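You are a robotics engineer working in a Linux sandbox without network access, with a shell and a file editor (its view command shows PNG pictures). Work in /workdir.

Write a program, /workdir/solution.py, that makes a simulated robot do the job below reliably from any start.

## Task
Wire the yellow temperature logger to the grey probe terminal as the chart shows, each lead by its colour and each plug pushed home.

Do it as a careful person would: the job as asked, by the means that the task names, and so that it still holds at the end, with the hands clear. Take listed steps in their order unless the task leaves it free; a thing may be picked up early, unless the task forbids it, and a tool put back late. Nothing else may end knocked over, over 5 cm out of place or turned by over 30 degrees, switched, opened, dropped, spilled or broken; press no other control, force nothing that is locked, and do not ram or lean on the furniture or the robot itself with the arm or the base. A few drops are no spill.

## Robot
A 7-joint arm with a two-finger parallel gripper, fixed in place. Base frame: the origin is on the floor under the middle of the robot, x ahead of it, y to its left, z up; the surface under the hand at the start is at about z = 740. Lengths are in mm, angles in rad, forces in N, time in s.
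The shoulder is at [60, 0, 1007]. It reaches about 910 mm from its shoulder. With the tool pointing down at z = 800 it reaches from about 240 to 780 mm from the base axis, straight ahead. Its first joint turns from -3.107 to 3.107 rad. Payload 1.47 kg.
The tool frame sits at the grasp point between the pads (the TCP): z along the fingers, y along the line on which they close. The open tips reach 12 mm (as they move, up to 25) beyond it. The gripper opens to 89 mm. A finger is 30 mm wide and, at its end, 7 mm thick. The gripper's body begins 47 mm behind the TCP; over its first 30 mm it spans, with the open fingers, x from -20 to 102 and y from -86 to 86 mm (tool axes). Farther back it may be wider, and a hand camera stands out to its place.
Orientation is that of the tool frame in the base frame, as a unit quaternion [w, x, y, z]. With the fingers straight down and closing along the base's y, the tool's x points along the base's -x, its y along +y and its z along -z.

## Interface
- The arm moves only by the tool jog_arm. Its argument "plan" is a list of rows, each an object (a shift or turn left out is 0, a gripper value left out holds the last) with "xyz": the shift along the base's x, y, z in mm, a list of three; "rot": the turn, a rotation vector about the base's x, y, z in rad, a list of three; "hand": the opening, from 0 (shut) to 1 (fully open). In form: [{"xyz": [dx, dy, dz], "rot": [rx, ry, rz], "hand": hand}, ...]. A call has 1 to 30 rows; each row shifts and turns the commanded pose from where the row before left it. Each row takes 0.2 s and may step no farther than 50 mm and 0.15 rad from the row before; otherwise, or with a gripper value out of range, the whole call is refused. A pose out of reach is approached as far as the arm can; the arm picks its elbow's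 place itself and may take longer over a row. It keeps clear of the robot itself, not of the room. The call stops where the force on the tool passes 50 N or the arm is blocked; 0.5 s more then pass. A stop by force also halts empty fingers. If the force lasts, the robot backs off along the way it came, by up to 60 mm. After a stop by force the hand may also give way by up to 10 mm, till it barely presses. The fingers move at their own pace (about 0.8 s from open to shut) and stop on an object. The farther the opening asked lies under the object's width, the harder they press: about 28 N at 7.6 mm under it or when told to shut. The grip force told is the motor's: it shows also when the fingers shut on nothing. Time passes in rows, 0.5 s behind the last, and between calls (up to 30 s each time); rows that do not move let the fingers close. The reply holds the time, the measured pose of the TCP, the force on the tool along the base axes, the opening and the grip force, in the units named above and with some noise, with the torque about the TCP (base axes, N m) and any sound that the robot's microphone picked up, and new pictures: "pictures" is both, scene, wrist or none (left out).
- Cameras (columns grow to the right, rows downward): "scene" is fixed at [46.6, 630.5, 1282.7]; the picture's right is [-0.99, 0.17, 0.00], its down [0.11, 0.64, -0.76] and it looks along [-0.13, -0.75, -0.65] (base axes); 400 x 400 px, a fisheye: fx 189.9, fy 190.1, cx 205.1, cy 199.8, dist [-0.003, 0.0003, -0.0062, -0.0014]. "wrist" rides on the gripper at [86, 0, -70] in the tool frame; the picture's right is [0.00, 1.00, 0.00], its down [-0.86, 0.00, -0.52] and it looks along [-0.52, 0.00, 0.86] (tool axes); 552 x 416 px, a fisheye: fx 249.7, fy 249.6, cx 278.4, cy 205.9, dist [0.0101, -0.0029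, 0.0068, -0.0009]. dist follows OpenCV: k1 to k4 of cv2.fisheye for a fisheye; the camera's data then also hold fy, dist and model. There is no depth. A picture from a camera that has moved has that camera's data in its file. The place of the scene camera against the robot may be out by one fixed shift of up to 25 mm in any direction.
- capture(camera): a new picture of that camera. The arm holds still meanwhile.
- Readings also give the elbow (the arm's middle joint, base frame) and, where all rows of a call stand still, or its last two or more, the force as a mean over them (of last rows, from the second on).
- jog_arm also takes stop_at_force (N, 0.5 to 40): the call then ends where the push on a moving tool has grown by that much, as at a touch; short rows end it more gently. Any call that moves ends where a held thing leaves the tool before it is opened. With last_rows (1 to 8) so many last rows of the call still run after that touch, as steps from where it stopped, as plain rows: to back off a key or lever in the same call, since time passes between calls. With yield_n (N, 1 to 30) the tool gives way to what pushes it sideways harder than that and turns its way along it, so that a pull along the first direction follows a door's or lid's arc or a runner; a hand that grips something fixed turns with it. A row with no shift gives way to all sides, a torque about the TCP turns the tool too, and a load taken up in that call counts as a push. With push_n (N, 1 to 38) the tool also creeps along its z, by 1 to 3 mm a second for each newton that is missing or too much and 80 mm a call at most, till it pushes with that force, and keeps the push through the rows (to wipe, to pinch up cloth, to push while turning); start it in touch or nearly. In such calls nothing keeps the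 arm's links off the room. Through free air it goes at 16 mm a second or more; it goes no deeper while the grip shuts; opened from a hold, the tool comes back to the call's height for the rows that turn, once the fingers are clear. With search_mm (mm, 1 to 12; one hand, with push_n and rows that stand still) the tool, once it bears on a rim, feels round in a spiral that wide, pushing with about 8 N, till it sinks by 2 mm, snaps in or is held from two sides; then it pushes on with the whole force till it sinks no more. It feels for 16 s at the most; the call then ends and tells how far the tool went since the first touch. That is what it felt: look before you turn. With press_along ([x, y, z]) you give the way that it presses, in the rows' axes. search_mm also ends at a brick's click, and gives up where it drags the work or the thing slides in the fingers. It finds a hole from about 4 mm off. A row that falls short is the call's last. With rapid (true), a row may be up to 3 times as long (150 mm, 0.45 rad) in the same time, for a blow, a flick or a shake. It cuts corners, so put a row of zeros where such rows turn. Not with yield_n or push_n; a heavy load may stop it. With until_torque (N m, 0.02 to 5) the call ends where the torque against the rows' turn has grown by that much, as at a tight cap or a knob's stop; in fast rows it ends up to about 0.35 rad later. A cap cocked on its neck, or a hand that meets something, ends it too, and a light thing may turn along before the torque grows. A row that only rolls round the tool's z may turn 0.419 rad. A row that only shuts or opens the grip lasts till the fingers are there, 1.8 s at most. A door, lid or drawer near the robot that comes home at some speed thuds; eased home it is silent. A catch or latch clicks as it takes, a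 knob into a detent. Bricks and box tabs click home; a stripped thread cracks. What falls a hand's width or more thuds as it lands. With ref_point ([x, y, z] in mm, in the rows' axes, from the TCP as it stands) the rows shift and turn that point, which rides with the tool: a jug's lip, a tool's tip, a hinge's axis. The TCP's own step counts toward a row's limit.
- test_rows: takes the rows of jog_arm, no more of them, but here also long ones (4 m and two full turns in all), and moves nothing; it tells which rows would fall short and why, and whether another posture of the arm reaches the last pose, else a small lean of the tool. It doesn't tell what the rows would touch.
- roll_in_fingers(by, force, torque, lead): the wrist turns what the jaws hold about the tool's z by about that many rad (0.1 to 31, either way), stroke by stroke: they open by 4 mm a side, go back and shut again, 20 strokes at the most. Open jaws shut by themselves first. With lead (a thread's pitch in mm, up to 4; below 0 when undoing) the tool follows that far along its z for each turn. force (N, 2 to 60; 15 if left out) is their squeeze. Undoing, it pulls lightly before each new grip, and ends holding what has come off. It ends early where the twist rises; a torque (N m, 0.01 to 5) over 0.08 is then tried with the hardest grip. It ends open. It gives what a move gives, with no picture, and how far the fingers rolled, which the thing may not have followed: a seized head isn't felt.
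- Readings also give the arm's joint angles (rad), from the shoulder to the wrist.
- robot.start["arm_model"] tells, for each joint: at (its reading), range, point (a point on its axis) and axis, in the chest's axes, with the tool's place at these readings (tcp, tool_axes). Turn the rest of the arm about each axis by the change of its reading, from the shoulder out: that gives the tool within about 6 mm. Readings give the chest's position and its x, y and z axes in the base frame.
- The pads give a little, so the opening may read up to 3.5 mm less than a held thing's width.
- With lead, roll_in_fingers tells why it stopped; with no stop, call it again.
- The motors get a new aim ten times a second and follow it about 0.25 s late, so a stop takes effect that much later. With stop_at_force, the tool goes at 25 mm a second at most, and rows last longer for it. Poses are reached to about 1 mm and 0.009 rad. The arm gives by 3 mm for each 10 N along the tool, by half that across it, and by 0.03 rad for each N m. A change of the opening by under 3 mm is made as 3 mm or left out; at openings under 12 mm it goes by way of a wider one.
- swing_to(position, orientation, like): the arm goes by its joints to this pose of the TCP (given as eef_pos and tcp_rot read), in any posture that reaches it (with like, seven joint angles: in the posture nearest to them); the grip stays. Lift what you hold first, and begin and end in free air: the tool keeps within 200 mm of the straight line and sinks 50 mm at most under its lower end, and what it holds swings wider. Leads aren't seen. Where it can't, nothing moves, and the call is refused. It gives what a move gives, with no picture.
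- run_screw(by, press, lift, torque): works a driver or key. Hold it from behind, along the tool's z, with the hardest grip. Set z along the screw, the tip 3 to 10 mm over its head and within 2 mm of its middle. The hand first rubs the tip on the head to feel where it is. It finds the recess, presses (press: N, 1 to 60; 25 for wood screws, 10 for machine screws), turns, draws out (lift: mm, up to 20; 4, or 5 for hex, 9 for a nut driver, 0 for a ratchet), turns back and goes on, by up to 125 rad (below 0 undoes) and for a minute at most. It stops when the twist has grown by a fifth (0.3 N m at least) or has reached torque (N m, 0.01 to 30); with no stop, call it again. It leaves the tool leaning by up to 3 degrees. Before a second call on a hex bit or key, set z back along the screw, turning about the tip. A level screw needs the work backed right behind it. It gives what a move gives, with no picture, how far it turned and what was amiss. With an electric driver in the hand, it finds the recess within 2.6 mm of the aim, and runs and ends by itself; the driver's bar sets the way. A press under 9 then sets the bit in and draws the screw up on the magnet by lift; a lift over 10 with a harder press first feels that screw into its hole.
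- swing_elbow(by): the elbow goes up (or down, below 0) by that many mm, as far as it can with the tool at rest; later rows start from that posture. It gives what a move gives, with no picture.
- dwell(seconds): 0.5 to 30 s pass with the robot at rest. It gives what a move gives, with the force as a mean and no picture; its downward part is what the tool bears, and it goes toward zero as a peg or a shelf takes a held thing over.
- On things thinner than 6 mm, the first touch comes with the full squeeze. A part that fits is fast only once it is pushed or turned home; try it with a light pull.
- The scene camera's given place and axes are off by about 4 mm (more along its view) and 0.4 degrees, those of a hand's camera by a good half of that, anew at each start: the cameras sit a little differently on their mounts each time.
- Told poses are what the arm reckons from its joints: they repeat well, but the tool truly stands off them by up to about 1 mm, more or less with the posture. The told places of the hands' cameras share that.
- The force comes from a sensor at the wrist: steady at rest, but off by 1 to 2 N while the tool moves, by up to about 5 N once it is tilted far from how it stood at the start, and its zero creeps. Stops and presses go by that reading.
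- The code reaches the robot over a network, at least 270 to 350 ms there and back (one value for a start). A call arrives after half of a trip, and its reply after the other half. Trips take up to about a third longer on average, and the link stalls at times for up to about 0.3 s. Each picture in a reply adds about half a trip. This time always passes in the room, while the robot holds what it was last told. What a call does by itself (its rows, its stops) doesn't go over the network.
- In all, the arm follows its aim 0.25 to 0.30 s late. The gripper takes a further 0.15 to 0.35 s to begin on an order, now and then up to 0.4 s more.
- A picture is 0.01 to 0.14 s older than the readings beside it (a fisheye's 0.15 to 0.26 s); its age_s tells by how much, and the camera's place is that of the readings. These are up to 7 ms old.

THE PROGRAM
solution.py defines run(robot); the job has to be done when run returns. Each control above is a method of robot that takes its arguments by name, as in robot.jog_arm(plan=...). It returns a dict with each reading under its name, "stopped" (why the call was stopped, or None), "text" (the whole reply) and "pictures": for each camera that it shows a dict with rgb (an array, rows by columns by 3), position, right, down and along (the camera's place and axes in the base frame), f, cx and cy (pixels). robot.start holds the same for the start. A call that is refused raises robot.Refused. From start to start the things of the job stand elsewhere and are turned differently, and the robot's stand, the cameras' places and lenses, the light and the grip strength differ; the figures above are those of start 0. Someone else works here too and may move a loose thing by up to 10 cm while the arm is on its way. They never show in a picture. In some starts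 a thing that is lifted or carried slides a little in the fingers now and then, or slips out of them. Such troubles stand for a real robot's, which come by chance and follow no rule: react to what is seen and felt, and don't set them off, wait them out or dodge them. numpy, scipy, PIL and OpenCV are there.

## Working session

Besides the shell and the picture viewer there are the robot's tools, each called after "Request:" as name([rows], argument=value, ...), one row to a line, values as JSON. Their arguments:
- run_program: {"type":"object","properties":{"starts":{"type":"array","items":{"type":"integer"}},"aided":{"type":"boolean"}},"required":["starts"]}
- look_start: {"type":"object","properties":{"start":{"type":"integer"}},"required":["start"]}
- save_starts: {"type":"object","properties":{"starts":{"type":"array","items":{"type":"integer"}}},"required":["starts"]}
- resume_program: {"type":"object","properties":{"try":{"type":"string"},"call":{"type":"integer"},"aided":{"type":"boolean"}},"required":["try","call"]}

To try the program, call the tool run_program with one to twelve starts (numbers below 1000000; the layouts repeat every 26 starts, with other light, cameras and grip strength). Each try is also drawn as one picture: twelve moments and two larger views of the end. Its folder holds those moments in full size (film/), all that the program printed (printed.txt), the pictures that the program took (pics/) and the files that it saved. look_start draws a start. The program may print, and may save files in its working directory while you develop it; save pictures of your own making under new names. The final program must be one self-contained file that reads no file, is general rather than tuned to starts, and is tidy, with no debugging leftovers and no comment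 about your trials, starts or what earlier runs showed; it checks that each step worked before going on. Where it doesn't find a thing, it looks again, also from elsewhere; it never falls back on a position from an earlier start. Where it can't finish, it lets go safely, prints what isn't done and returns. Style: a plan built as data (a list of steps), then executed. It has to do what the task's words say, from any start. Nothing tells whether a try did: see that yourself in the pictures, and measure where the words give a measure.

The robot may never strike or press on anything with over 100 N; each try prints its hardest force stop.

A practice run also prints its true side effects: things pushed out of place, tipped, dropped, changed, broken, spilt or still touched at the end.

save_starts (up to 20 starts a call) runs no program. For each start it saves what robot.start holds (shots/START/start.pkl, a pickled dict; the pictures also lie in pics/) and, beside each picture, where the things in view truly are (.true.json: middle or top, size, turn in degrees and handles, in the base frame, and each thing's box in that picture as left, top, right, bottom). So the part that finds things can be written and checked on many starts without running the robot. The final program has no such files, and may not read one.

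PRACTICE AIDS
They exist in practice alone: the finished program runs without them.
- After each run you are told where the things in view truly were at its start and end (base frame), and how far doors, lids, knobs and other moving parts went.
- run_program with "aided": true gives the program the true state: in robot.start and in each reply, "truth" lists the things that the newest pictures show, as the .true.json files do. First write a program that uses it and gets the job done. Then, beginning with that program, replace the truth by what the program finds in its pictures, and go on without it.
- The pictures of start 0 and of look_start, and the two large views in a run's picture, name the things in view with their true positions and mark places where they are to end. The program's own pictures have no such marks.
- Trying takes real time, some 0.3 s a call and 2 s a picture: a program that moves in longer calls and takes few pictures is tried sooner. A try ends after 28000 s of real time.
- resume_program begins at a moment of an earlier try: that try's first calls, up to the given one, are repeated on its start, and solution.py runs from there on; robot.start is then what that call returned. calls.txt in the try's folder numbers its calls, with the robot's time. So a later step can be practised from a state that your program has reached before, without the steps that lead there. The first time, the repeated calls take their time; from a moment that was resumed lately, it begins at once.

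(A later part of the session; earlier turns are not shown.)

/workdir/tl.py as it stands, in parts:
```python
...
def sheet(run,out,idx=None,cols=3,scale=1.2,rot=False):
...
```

```bash
cd /workdir; ls; ls runs; cat src/00_head.py src/10_view.py src/20_boxes.py; cat build.py ex.py tl.py mont.py pr.sh
```

```text
__pycache__
build.py
core.py
ex.py
mont.py
pics
pr.sh
runs
shots
solution.py
src
start0
t1.py
t2.py
tl.py
v
v1.py
v2.py
002_start1
004_start5
005_start5
006_start5
007_start5
008_start5
009_start5
010_start5
011_start0
011_start12
011_start15
011_start4
011_start7
011_start9
"""Wire the temperature logger to the probe terminal as the chart shows.

Lengths are in mm, angles in rad. A pose is [x, y, z, yaw, pitch, roll]: yaw is the heading of the
hand's camera side, pitch leans the fingers toward that side, roll leans them to the left of it.
"""
import itertools
from dataclasses import dataclass, field

import cv2
import numpy as np
from scipy import ndimage
from scipy.optimize import least_squares, linear_sum_assignment
from scipy.spatial.transform import Rotation

UP = np.array([0.0, 0.0, 1.0])
SHOULDER = np.array([60.0, 0.0, 1007.0])
FULL_OPENING = 89.0
ROUGH_TABLE_Z = 740.0

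# Nominal sizes of the parts; the true ones differ by a few percent.
SOCKET_PITCH = 40.0
SOCKET_HEIGHT = 43.0
BOX_HEIGHT, BOX_DEPTH, BOX_END = 86.0, 75.0, 30.0
PLUG_RADIUS, PLUG_BODY, PIN, BOOT = 7.25, 28.0, 13.5, 9.5
CORD_RADIUS = 2.3

COLOURS = ("blue", "white", "green", "red", "orange", "black")


class Trouble(Exception):
    """A step did not work."""


def heading(yaw):
    return np.array([np.cos(yaw), np.sin(yaw), 0.0])


def wrap(angle):
    return (angle + np.pi) % (2 * np.pi) - np.pi


def bearing(point):
    return np.arctan2(point[1] - SHOULDER[1], point[0] - SHOULDER[0])


def radius(point):
    return np.hypot(point[0] - SHOULDER[0], point[1] - SHOULDER[1])


def blur(image, sigma):
    return cv2.GaussianBlur(image, (0, 0), sigma)


# ---------------------------------------------------------------- camera

class View:
    """A fisheye picture with its geometry. `mount` corrects the told pose (shift, turn)."""

    def __init__(self, picture, opening, mount=np.zeros(6)):
        self.picture = picture
        self.opening = opening
        self.rgb = np.asarray(picture["rgb"], np.float32)
        self.focal = np.array([picture["f"], picture.get("fy", picture["f"])])
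        self.centre = np.array([picture["cx"], picture["cy"]])
        self.dist = np.asarray(picture.get("dist", np.zeros(4)), float)
        u, _, vt = np.linalg.svd(np.array([picture["right"], picture["down"], picture["along"]], float))
        self.told_axes = u @ vt
        self.remount(mount)

    def remount(self, mount):
        self.position = np.asarray(self.picture["position"], float) + mount[:3] @ self.told_axes
        self.axes = Rotation.from_rotvec(mount[3:]).as_matrix() @ self.told_axes

    def _stretch(self, angle):
        a, k = angle * angle, self.dist
        return 1 + a * (k[0] + a * (k[1] + a * (k[2] + a * k[3])))

    def project(self, points):
        q = (np.asarray(points, float) - self.position) @ self.axes.T
        off_axis = np.hypot(q[..., 0], q[..., 1]) + 1e-9
        angle = np.minimum(np.arctan2(off_axis, q[..., 2]), 1.5)
        return self.centre + self.focal * q[..., :2] * (angle * self._stretch(angle) / off_axis)[..., None]

    def ray(self, pixel):
        flat = (np.asarray(pixel, float) - self.centre) / self.focal
        length = angle = np.linalg.norm(flat) + 1e-9
        for _ in range(6):
            angle = length / self._stretch(angle)
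        return np.append(np.sin(angle) * flat / length, np.cos(angle)) @ self.axes

    def at_height(self, pixel, z):
        ray = self.ray(pixel)
        return self.position + ray * (z - self.position[2]) / min(ray[2], -1e-3)

    def sample(self, points, image=None):
        pixels = self.project(points).astype(np.float32)
        return cv2.remap(self.rgb if image is None else image, pixels[..., 0], pixels[..., 1], cv2.INTER_LINEAR)


def grid(origin, along, down, columns, rows):
    """Points origin + column * along + row * down, as an array rows x columns x 3."""
    return origin + np.asarray(columns)[None, :, None] * along + np.asarray(rows)[:, None, None] * down


def peak(scores):
    """Sub-pixel (column, row) and height of the highest score."""
    row, column = np.unravel_index(np.argmax(scores), scores.shape)
    place = []
    for line, i in ((scores[row], column), (scores[:, column], row)):
        if 0 < i < len(line) - 1:
            i = i + 0.5 * (line[i - 1] - line[i + 1]) / min(line[i - 1] - 2 * line[i] + line[i + 1], -1e-9)
        place.append(i)
    return np.array(place, float), float(scores[row, column])


# ---------------------------------------------------------------- boxes and sockets

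@dataclass
class Box:
    """A row of six sockets: its middle, the heading into the box and the spacing."""
    middle: np.ndarray
    yaw: float
    pitch: float

    @property
    def inward(self):
        return heading(self.yaw)

    @property
    def right(self):
        return heading(self.yaw - np.pi / 2)

    @property
    def scale(self):
        return self.pitch / SOCKET_PITCH

    def socket(self, index):
        return self.middle + (index - 2.5) * self.pitch * self.right

    def local(self, points):
        """Coordinates to the right of, in front of and above the middle of the row."""
        return (np.asarray(points) - self.middle) @ np.array([self.right, -self.inward, UP]).T

    def world(self, right, front, above=0.0):
        return self.middle + right * self.right - front * self.inward + above * UP

    def clearance(self, points):
        """Distance of the points from the housing."""
        low = np.array([-2.5 * SOCKET_PITCH - BOX_END, -BOX_DEPTH, -SOCKET_HEIGHT - 10]) * self.scale
        high = np.array([2.5 * SOCKET_PITCH + BOX_END, 0.0, BOX_HEIGHT - SOCKET_HEIGHT]) * self.scale
        local = self.local(points)
        outside = np.maximum(low - local, local - high)
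        return np.linalg.norm(np.maximum(outside, 0), axis=-1) + np.minimum(outside.max(axis=-1), 0)


def yellowness(rgb):
    lifted = rgb + 10
    return (lifted[..., :2].min(axis=-1) - lifted[..., 2]) / lifted[..., :2].max(axis=-1)


def spot_logger(view):
    """Rough place of the most yellow thing within reach, or None."""
    scores = blur(yellowness(blur(view.rgb, 1.2)), 4)
    pixel, score = peak(scores)
    place = view.at_height(pixel, ROUGH_TABLE_Z + SOCKET_HEIGHT)
    return place if score > 0.42 and 300 < radius(place) < 1000 else None


def find_socket_row(view, near, yellow):
    """The best row of six evenly spaced bright discs around `near`, on a yellow or a plain face."""
    steps = np.arange(-260.0, 261.0)
    points = grid(near, heading(0), heading(np.pi / 2), steps, steps)
    flat = view.sample(points)
    blue = np.ascontiguousarray(flat[..., 2])
    around = blur(blue, 8)
    discs = (blur(blue, 3.5) - around) / (around + 20)
    rows, columns = np.nonzero((discs == ndimage.maximum_filter(discs, 13)) & (discs > 0.03))
    order = np.argsort(-discs[rows, columns])[:250]
    spots = np.column_stack([columns, rows])[order].astype(float)
    tint = yellowness(blur(flat, 8))
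    best_score, best = 0.04, None
    for first, last in itertools.combinations(spots, 2):
        if abs(np.linalg.norm(last - first) / (5 * SOCKET_PITCH) - 1) > 0.12:
            continue
        comb = first + np.linspace(0, 1, 11)[:, None] * (last - first)
        if np.linalg.norm(comb[::2, None] - spots, axis=2).min(axis=1).max() > 4.5:
            continue
        column, row = np.round(comb).astype(int).T
        score = np.sort(discs[row, column][::2])[:3].mean() - discs[row, column][1::2].max()
        if score > best_score and (np.median(tint[row, column][1::2]) > 0.3) == yellow:
            best_score, best = score, points[row[[0, -1]], column[[0, -1]]]
    if best is None:
        return None
    middle, span = best.mean(axis=0), best[1] - best[0]
    yaw = np.arctan2(span[0], -span[1])
    if heading(yaw) @ (middle - view.position) < 0:
        yaw = wrap(yaw + np.pi)
    return Box(middle, yaw, np.linalg.norm(span) / 5)


def sight_socket(view, box, index, window):
    """Pixel of an empty socket within `window` of where the box has it, or None."""
    step = 0.4
    half = np.arange(-27, 28) * step
    distance = np.hypot(half[None], half[:, None]) / box.scale
    template = np.select([distance < 2.3, distance < 7.8, distance < 9.3], [0.0, 1.0, 0.0], 0.3).astype(np.float32)
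    sight = box.socket(index) - view.position
    grain = 0.9 * np.linalg.norm(sight) / view.focal[0] / step
    facing = sight @ box.inward / np.linalg.norm(sight)
    if facing < 0.25:
        return None
    template = cv2.GaussianBlur(template, (0, 0), sigmaX=grain, sigmaY=grain / facing)
    reach = int(window / step)
    steps = np.arange(-27 - reach, 28 + reach) * step
    patch = view.sample(grid(box.socket(index), box.right, -UP, steps, steps))
    scores = cv2.matchTemplate(patch[..., 1:].mean(axis=2), template, cv2.TM_CCOEFF_NORMED)
    place, score = peak(scores)
    if score < 0.7 or np.abs(place - reach).max() >= reach - 1:
        return None
    right, down = (place - reach) * step
    return view.project(box.socket(index) + right * box.right - down * UP)


def adjust(boxes, sightings):
    """Fit the boxes and the camera's mount to sightings (view, box name, socket index, pixel)."""
    names = list(boxes)
    views = list({id(s[0]): s[0] for s in sightings}.values())
    spread = np.array([2.5] * 3 + [0.005] * 3)

    def apply(values):
        for view in views:
            view.remount(values[:6] * spread)
        for name, part in zip(names, values[6:].reshape(-1, 5)):
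            boxes[name] = Box(part[:3].copy(), part[3], part[4])

    def misfit(values):
        apply(values)
        errors = np.array([view.project(boxes[name].socket(index)) - pixel for view, name, index, pixel in sightings])
        priors = [[(box.middle[2] - ROUGH_TABLE_Z - SOCKET_HEIGHT) / 10, (box.pitch - SOCKET_PITCH) / 1.5]
                  for box in boxes.values()]
        return np.concatenate([errors.ravel() / 0.8, values[:6], np.ravel(priors)])

    first = np.concatenate([np.zeros(6)] + [[*boxes[n].middle, boxes[n].yaw, boxes[n].pitch] for n in names])
    fit = least_squares(misfit, first, loss="soft_l1", x_scale="jac")
    errors = misfit(fit.x)[:2 * len(sightings)] * 0.8
    return fit.x[:6] * spread, float(np.sqrt(np.mean(errors ** 2)))

import glob
open('/workdir/core.py','w').write(''.join(open(f).read() for f in sorted(glob.glob('/workdir/src/*.py'))).rstrip()+'\n')
import numpy as np, time, os, sys, pickle
from scipy.spatial.transform import Rotation as Rot
np.set_printoptions(suppress=True,precision=2,linewidth=200)
def R_of(r):
    q=r['tcp_rot']; return Rot.from_quat([q[1],q[2],q[3],q[0]]).as_matrix()
def tool(yaw,pitch=0,flip=True):
    return (Rot.from_euler('z',yaw)*Rot.from_euler('y',-pitch)).as_matrix()@np.diag([1.,-1,-1] if flip else [-1.,1,-1])
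class X:
    def __init__(s,robot):
        s.r=robot; s.p=np.array(robot.start['eef_pos']); s.R=R_of(robot.start); s.last=robot.start
    def show(s,tag,r,t):
        s.last=r
        skip=('chest','elbow','joints allow','tcp_rot')
        print('##',tag,'real %.1f'%(time.time()-t),' | '.join(l for l in r['text'].split('\n') if not l.startswith(skip)),'| rot err',Rot.from_matrix(R_of(r)@s.R.T).as_rotvec()*100 if 'tcp_rot' in r else '', 'cmd',s.p)
    def go(s,p=None,R=None,hand=None,step=40,still=2,tag='',**k):
        p=s.p if p is None else p; R=s.R if R is None else R
        d=np.array(p,float)-s.p; rv=Rot.from_matrix(R@s.R.T).as_rotvec()
        n=int(max(1,np.ceil(np.linalg.norm(d)/step),np.ceil(np.linalg.norm(rv)/.14)))
        n=min(n,30-still); rows=[{'xyz':list(d/n),'rot':list(rv/n)} for _ in range(n)]+[{}]*still
        if hand is not None: rows[0]['hand']=hand
        t=time.time()
        r=s.r.jog_arm(plan=rows,**k)
        s.p=np.array(p,float); s.R=R
        s.show(tag,r,t)
        if r['stopped'] or 'push_n' in k: s.p=np.array(r['eef_pos'])
        return r
    def plugs(s,name):
        return [t for t in s.last.get('truth',[]) if t['name']==name+' plug']
import numpy as np, cv2, pickle, json, glob, os
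from mont import mont
class Cam:
    def __init__(s,p):
        s.p=np.array(p['position'],float); R=np.array([p['right'],p['down'],p['along']],float)
        u,_,v=np.linalg.svd(R); s.R=u@v
        s.fx=p['f']; s.fy=p.get('fy',p['f']); s.cx=p['cx']; s.cy=p['cy']; s.k=np.array(p.get('dist',[0]*4)); s.rgb=p.get('rgb')
    def proj(s,P):
        q=(np.asarray(P,float)-s.p)@s.R.T
        r=np.hypot(q[...,0],q[...,1])+1e-12; t=np.arctan2(r,q[...,2]); t2=t*t
        d=t*(1+t2*(s.k[0]+t2*(s.k[1]+t2*(s.k[2]+t2*s.k[3]))))
        return np.stack([s.cx+s.fx*d*q[...,0]/r,s.cy+s.fy*d*q[...,1]/r],-1)
    def ray(s,uv):
        uv=np.asarray(uv,float); x=(uv[...,0]-s.cx)/s.fx; y=(uv[...,1]-s.cy)/s.fy
        d=np.hypot(x,y)+1e-12; t=d.copy()
        for _ in range(8):
            t2=t*t; t=d/(1+t2*(s.k[0]+t2*(s.k[1]+t2*(s.k[2]+t2*s.k[3]))))
        return np.stack([np.sin(t)*x/d,np.sin(t)*y/d,np.cos(t)],-1)@s.R
    def onz(s,uv,z):
        r=s.ray(uv); return s.p+r*((z-s.p[2])/r[...,2])[...,None]
    def plane(s,o,a,b,w,h):
        j,i=np.meshgrid(np.arange(w),np.arange(h))
        P=np.asarray(o)+j[...,None]*np.asarray(a)+i[...,None]*np.asarray(b)
        uv=s.proj(P).astype(np.float32)
        return cv2.remap(s.rgb,uv[...,0],uv[...,1],cv2.INTER_CUBIC)
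def loadpic(f):
    p=json.load(open(f[:-4]+'.json')); p['rgb']=cv2.imread(f)[...,::-1].copy(); return p
def start(s): return pickle.load(open(f'shots/{s}/start.pkl','rb'))
def truth(s):
    d={}
    for c in('scene','wrist'):
        for t in json.load(open(f'shots/{s}/pics/000_{c}.true.json'))['things']: d[(t['name'],tuple(t['centre']))]=t
    return list(d.values())
def tri(cams,uvs):
    A=np.zeros((3,3));b=np.zeros(3)
    for c,uv in zip(cams,uvs):
        r=c.ray(uv); M=np.eye(3)-np.outer(r,r); A+=M; b+=M@c.p
    P=np.linalg.solve(A,b)
    return P,[np.round(c.proj(P)-uv,1) for c,uv in zip(cams,uvs)]
def sheet(run,out,idx=None,cols=3,scale=1.2,rot=False):
    fs=sorted(glob.glob(f'runs/{run}*/pics/*_wrist.png'))
    if idx is not None: fs=[fs[i] for i in idx if i<len(fs)]
    ims=[]
    for f in fs:
        im=cv2.imread(f)
        if rot: im=im[::-1,::-1].copy()
        cv2.putText(im,os.path.basename(f)[:-10],(2,14),0,.5,(255,255,255)); ims.append(im)
    mont(ims,out,cols,scale)
import sys, cv2, numpy as np
def mont(files,out,cols=2,scale=1.0):
    ims=[cv2.imread(f) if isinstance(f,str) else f for f in files]
    ims=[cv2.resize(i,None,fx=scale,fy=scale,interpolation=cv2.INTER_CUBIC) for i in ims]
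    h=max(i.shape[0] for i in ims); w=max(i.shape[1] for i in ims)
    rows=(len(ims)+cols-1)//cols
    M=np.zeros((rows*h,cols*w,3),np.uint8)
    for k,i in enumerate(ims):
        M[k//cols*h:k//cols*h+i.shape[0],k%cols*w:k%cols*w+i.shape[1]]=i
    cv2.imwrite(out,M)
if __name__=='__main__':
    mont(sys.argv[4:],sys.argv[1],int(sys.argv[2]),float(sys.argv[3]))
sed -e 's/joint angles: [^|]*|//' -e 's/the force on the tool changed.*tool got/FORCE/' -e 's/wrist_force/F/; s/mean force/M/; s/ft_torque/T/; s/eef_pos//; s/grip_width/w/; s/grip_force/gf/; s/clock: //' "$@"
```

View /workdir/start0/pics/000_scene.png

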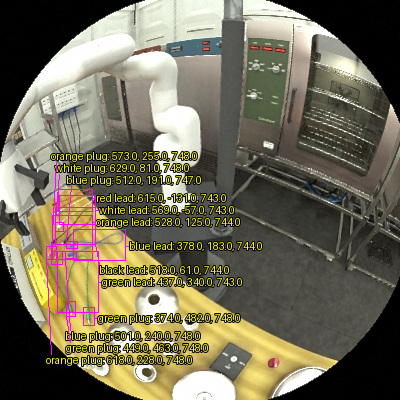

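View /workdir/start0/pics/000_wrist.png

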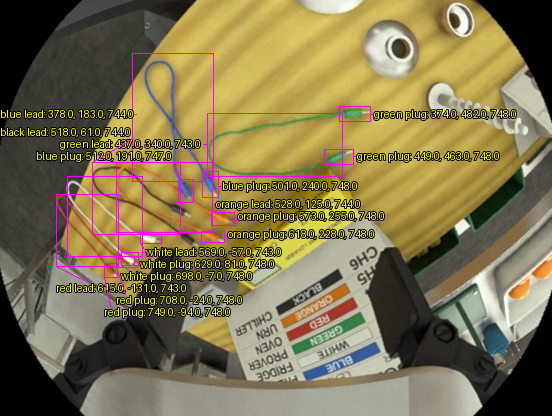

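```bash
cd /workdir; cat solution.py; cat t2.py; ls runs/011_start0/pics runs/005_start5/pics runs/004_start5/pics; python3 -c "
from tl import *
sheet('011_start0','v/a.png',cols=3,scale=1.0)
sheet('011_start4','v/b.png',cols=3,scale=1.0)
"
```

```text
import sys; sys.path.insert(0,'/workdir')
from ex import *
def run(robot):
    st=robot.start; log=[]
    def Rt(psi,heading,lean):
        return (Rot.from_rotvec(lean*np.array([np.sin(heading),-np.cos(heading),0]))*Rot.from_euler('z',psi)).as_matrix()@np.diag([1.,-1,-1])
    p=np.array(st['eef_pos']); R=R_of(st)
    b=np.arctan2(p[1],p[0]-60); side=-np.sign(st['joint angles'][6])
    cur=np.array([np.hypot(p[0]-60,p[1]),b,p[2],(np.pi*side-b),0])
    def pose(c): return np.array([60+c[0]*np.cos(c[1]),c[0]*np.sin(c[1]),c[2]]),Rt(c[1]+c[3],c[1],c[4])
    for bb in (0.0,0.45,0.9):
        tg=np.array([380,bb,1010,side*2.8,.2])
        n=int(max(3,abs(tg[1]-cur[1])/.085+2,abs(tg[3]-cur[3])/.1,abs(tg[0]-cur[0])/30))
        rows=[]
        for i in range(1,n+1):
            q,Q=pose(cur+(tg-cur)*i/n)
            rows.append({'xyz':list(q-p),'rot':list(Rot.from_matrix(Q@R.T).as_rotvec())}); p,R=q,Q
        r=robot.jog_arm(plan=rows+[{}]*2,pictures='wrist'); cur=tg
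        print(r['eef_pos'],r['joint angles'],r['stopped']); log.append(r)
    pickle.dump(log,open('log.pkl','wb'))
from tl import *
import core as c, time
np.set_printoptions(suppress=True,precision=2,linewidth=200)
for d in sorted(glob.glob('runs/011*/log.pkl')):
    for k,r in enumerate(pickle.load(open(d,'rb'))):
        v=c.View(r['pictures']['wrist'],89)
        t=time.time()
        p=c.spot_logger(v)
        b=c.find_socket_row(v,p,True) if p is not None else None
        b2=None
        if b: b2=c.find_socket_row(v,b.world(300,0),False)
        print(d,k,p,b,b2,[c.sight_socket(v,b,i,6) is not None for i in range(6)] if b else '', round(time.time()-t,2))
fs=sorted(glob.glob('runs/004_start5/pics/*_wrist.png'))[1:]+sorted(glob.glob('runs/005_start5/pics/*_wrist.png'))[1:]
V=[c.View(loadpic(f),89) for f in fs]
v=V[1]; b=c.find_socket_row(v,c.spot_logger(v),True); boxes={'l':b,'t':c.find_socket_row(v,b.world(300,0),False)}
print(boxes)
for it,w in enumerate((14,5,3)):
    S=[(v,n,i,p) for v in V for n in boxes for i in range(6) if (p:=c.sight_socket(v,boxes[n],i,w)) is not None]
    m,e=c.adjust(boxes,S)
    for v in V: v.remount(m)
    print(len(S),m[:3],m[3:]*57.3,e,boxes,boxes['t'].socket(0))
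for k,v in enumerate(V): print(k,[(n,i,*np.round(v.project(boxes[n].socket(i))-p,1).tolist()) for vv,n,i,p in S if vv is v])
runs/004_start5/pics:
000_scene.json
000_scene.png
000_wrist.json
000_wrist.png
001_scene.json
001_scene.png
001_wrist.json
001_wrist.png
002_wrist.json
002_wrist.png
003_wrist.json
003_wrist.png
005_wrist.json
005_wrist.png
006_wrist.json
006_wrist.png
008_wrist.json
008_wrist.png
009_wrist.json
009_wrist.png
010_wrist.json
010_wrist.png
012_wrist.json
012_wrist.png

runs/005_start5/pics:
000_scene.json
000_scene.png
000_wrist.json
000_wrist.png
004_wrist.json
004_wrist.png
005_wrist.json
005_wrist.png
006_wrist.json
006_wrist.png
008_wrist.json
008_wrist.png
009_wrist.json
009_wrist.png
010_wrist.json
010_wrist.png
016_wrist.json
016_wrist.png
017_wrist.json
017_wrist.png
018_wrist.json
018_wrist.png
020_wrist.json
020_wrist.png
021_wrist.json
021_wrist.png
022_wrist.json
022_wrist.png
025_wrist.json
025_wrist.png
026_wrist.json
026_wrist.png
028_wrist.json
028_wrist.png

runs/011_start0/pics:
000_scene.json
000_scene.png
000_wrist.json
000_wrist.png
001_wrist.json
001_wrist.png
002_wrist.json
002_wrist.png
004_wrist.json
004_wrist.png
```

View /workdir/v/a.png

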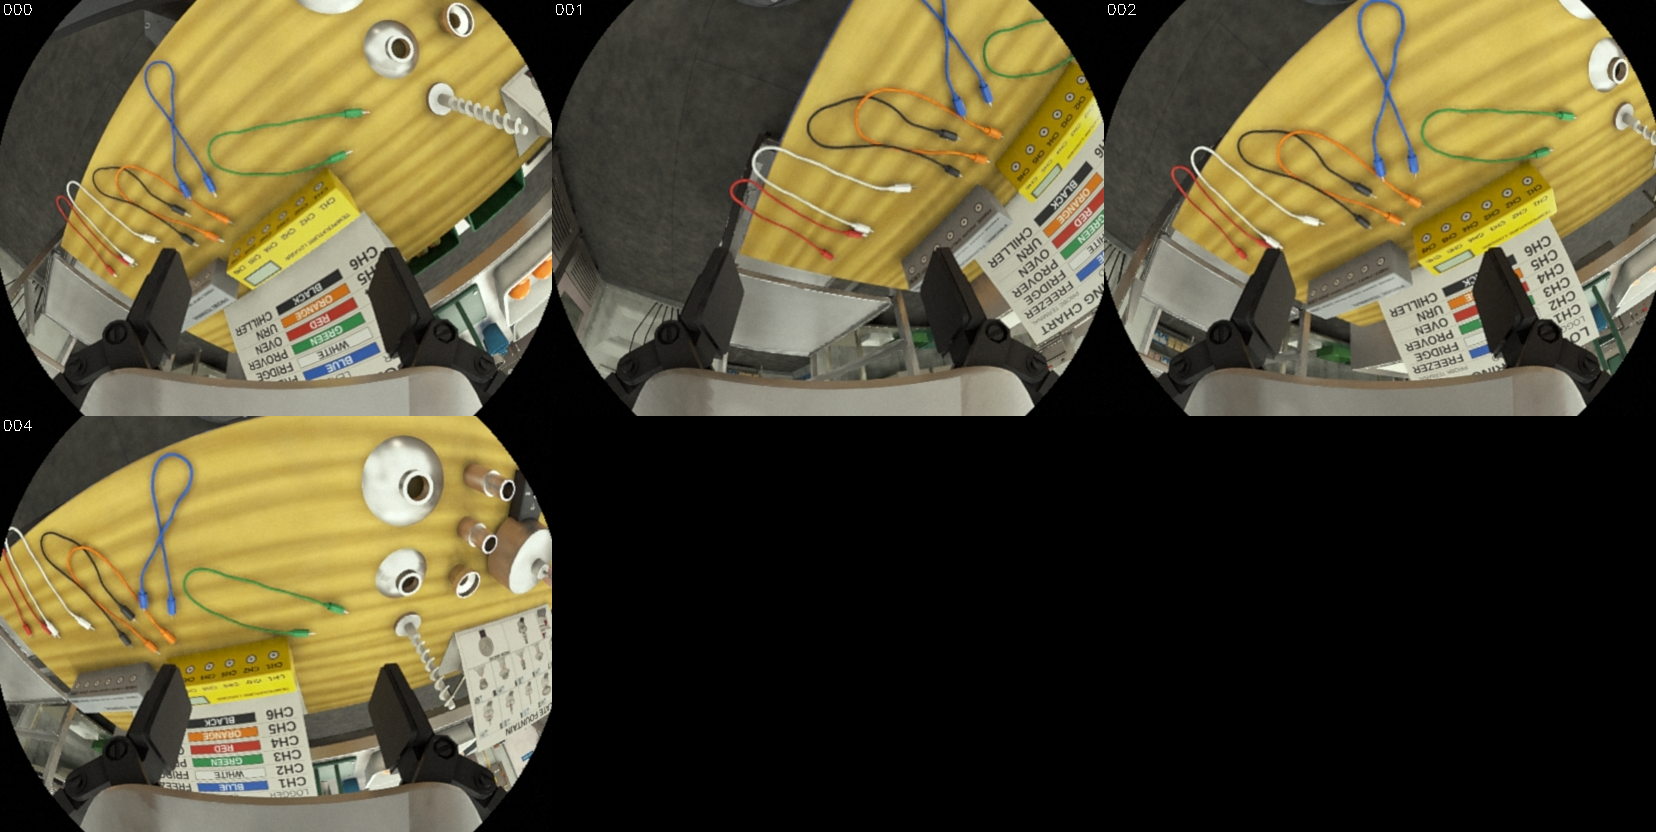

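```bash
cd /workdir; python3 -c "
from tl import *
sheet('004_start5','v/a.png',idx=range(1,10),cols=3,scale=1.0)
sheet('005_start5','v/b.png',idx=range(1,16),cols=4,scale=0.85)
"; cat runs/004_start5/calls.txt | cut -c1-250 | head -30
```

```text
1 1.9 s jog_arm
2 4.5 s jog_arm
3 7.2 s jog_arm
4 8.9 s jog_arm
5 12.2 s jog_arm
6 14.1 s jog_arm
7 16.0 s jog_arm
8 17.7 s jog_arm
9 18.2 s capture
10 18.7 s test_rows
11 19.1 s test_rows
12 19.5 s test_rows
13 19.9 s test_rows
14 20.3 s test_rows
15 20.6 s test_rows
16 21.0 s test_rows
17 21.4 s test_rows
18 21.8 s test_rows
19 22.1 s test_rows
20 22.5 s test_rows
21 22.9 s test_rows
22 23.3 s test_rows
23 23.7 s test_rows
24 24.1 s test_rows
25 24.4 s test_rows
26 24.8 s test_rows
27 25.1 s test_rows
28 25.6 s test_rows
29 26.0 s test_rows
```

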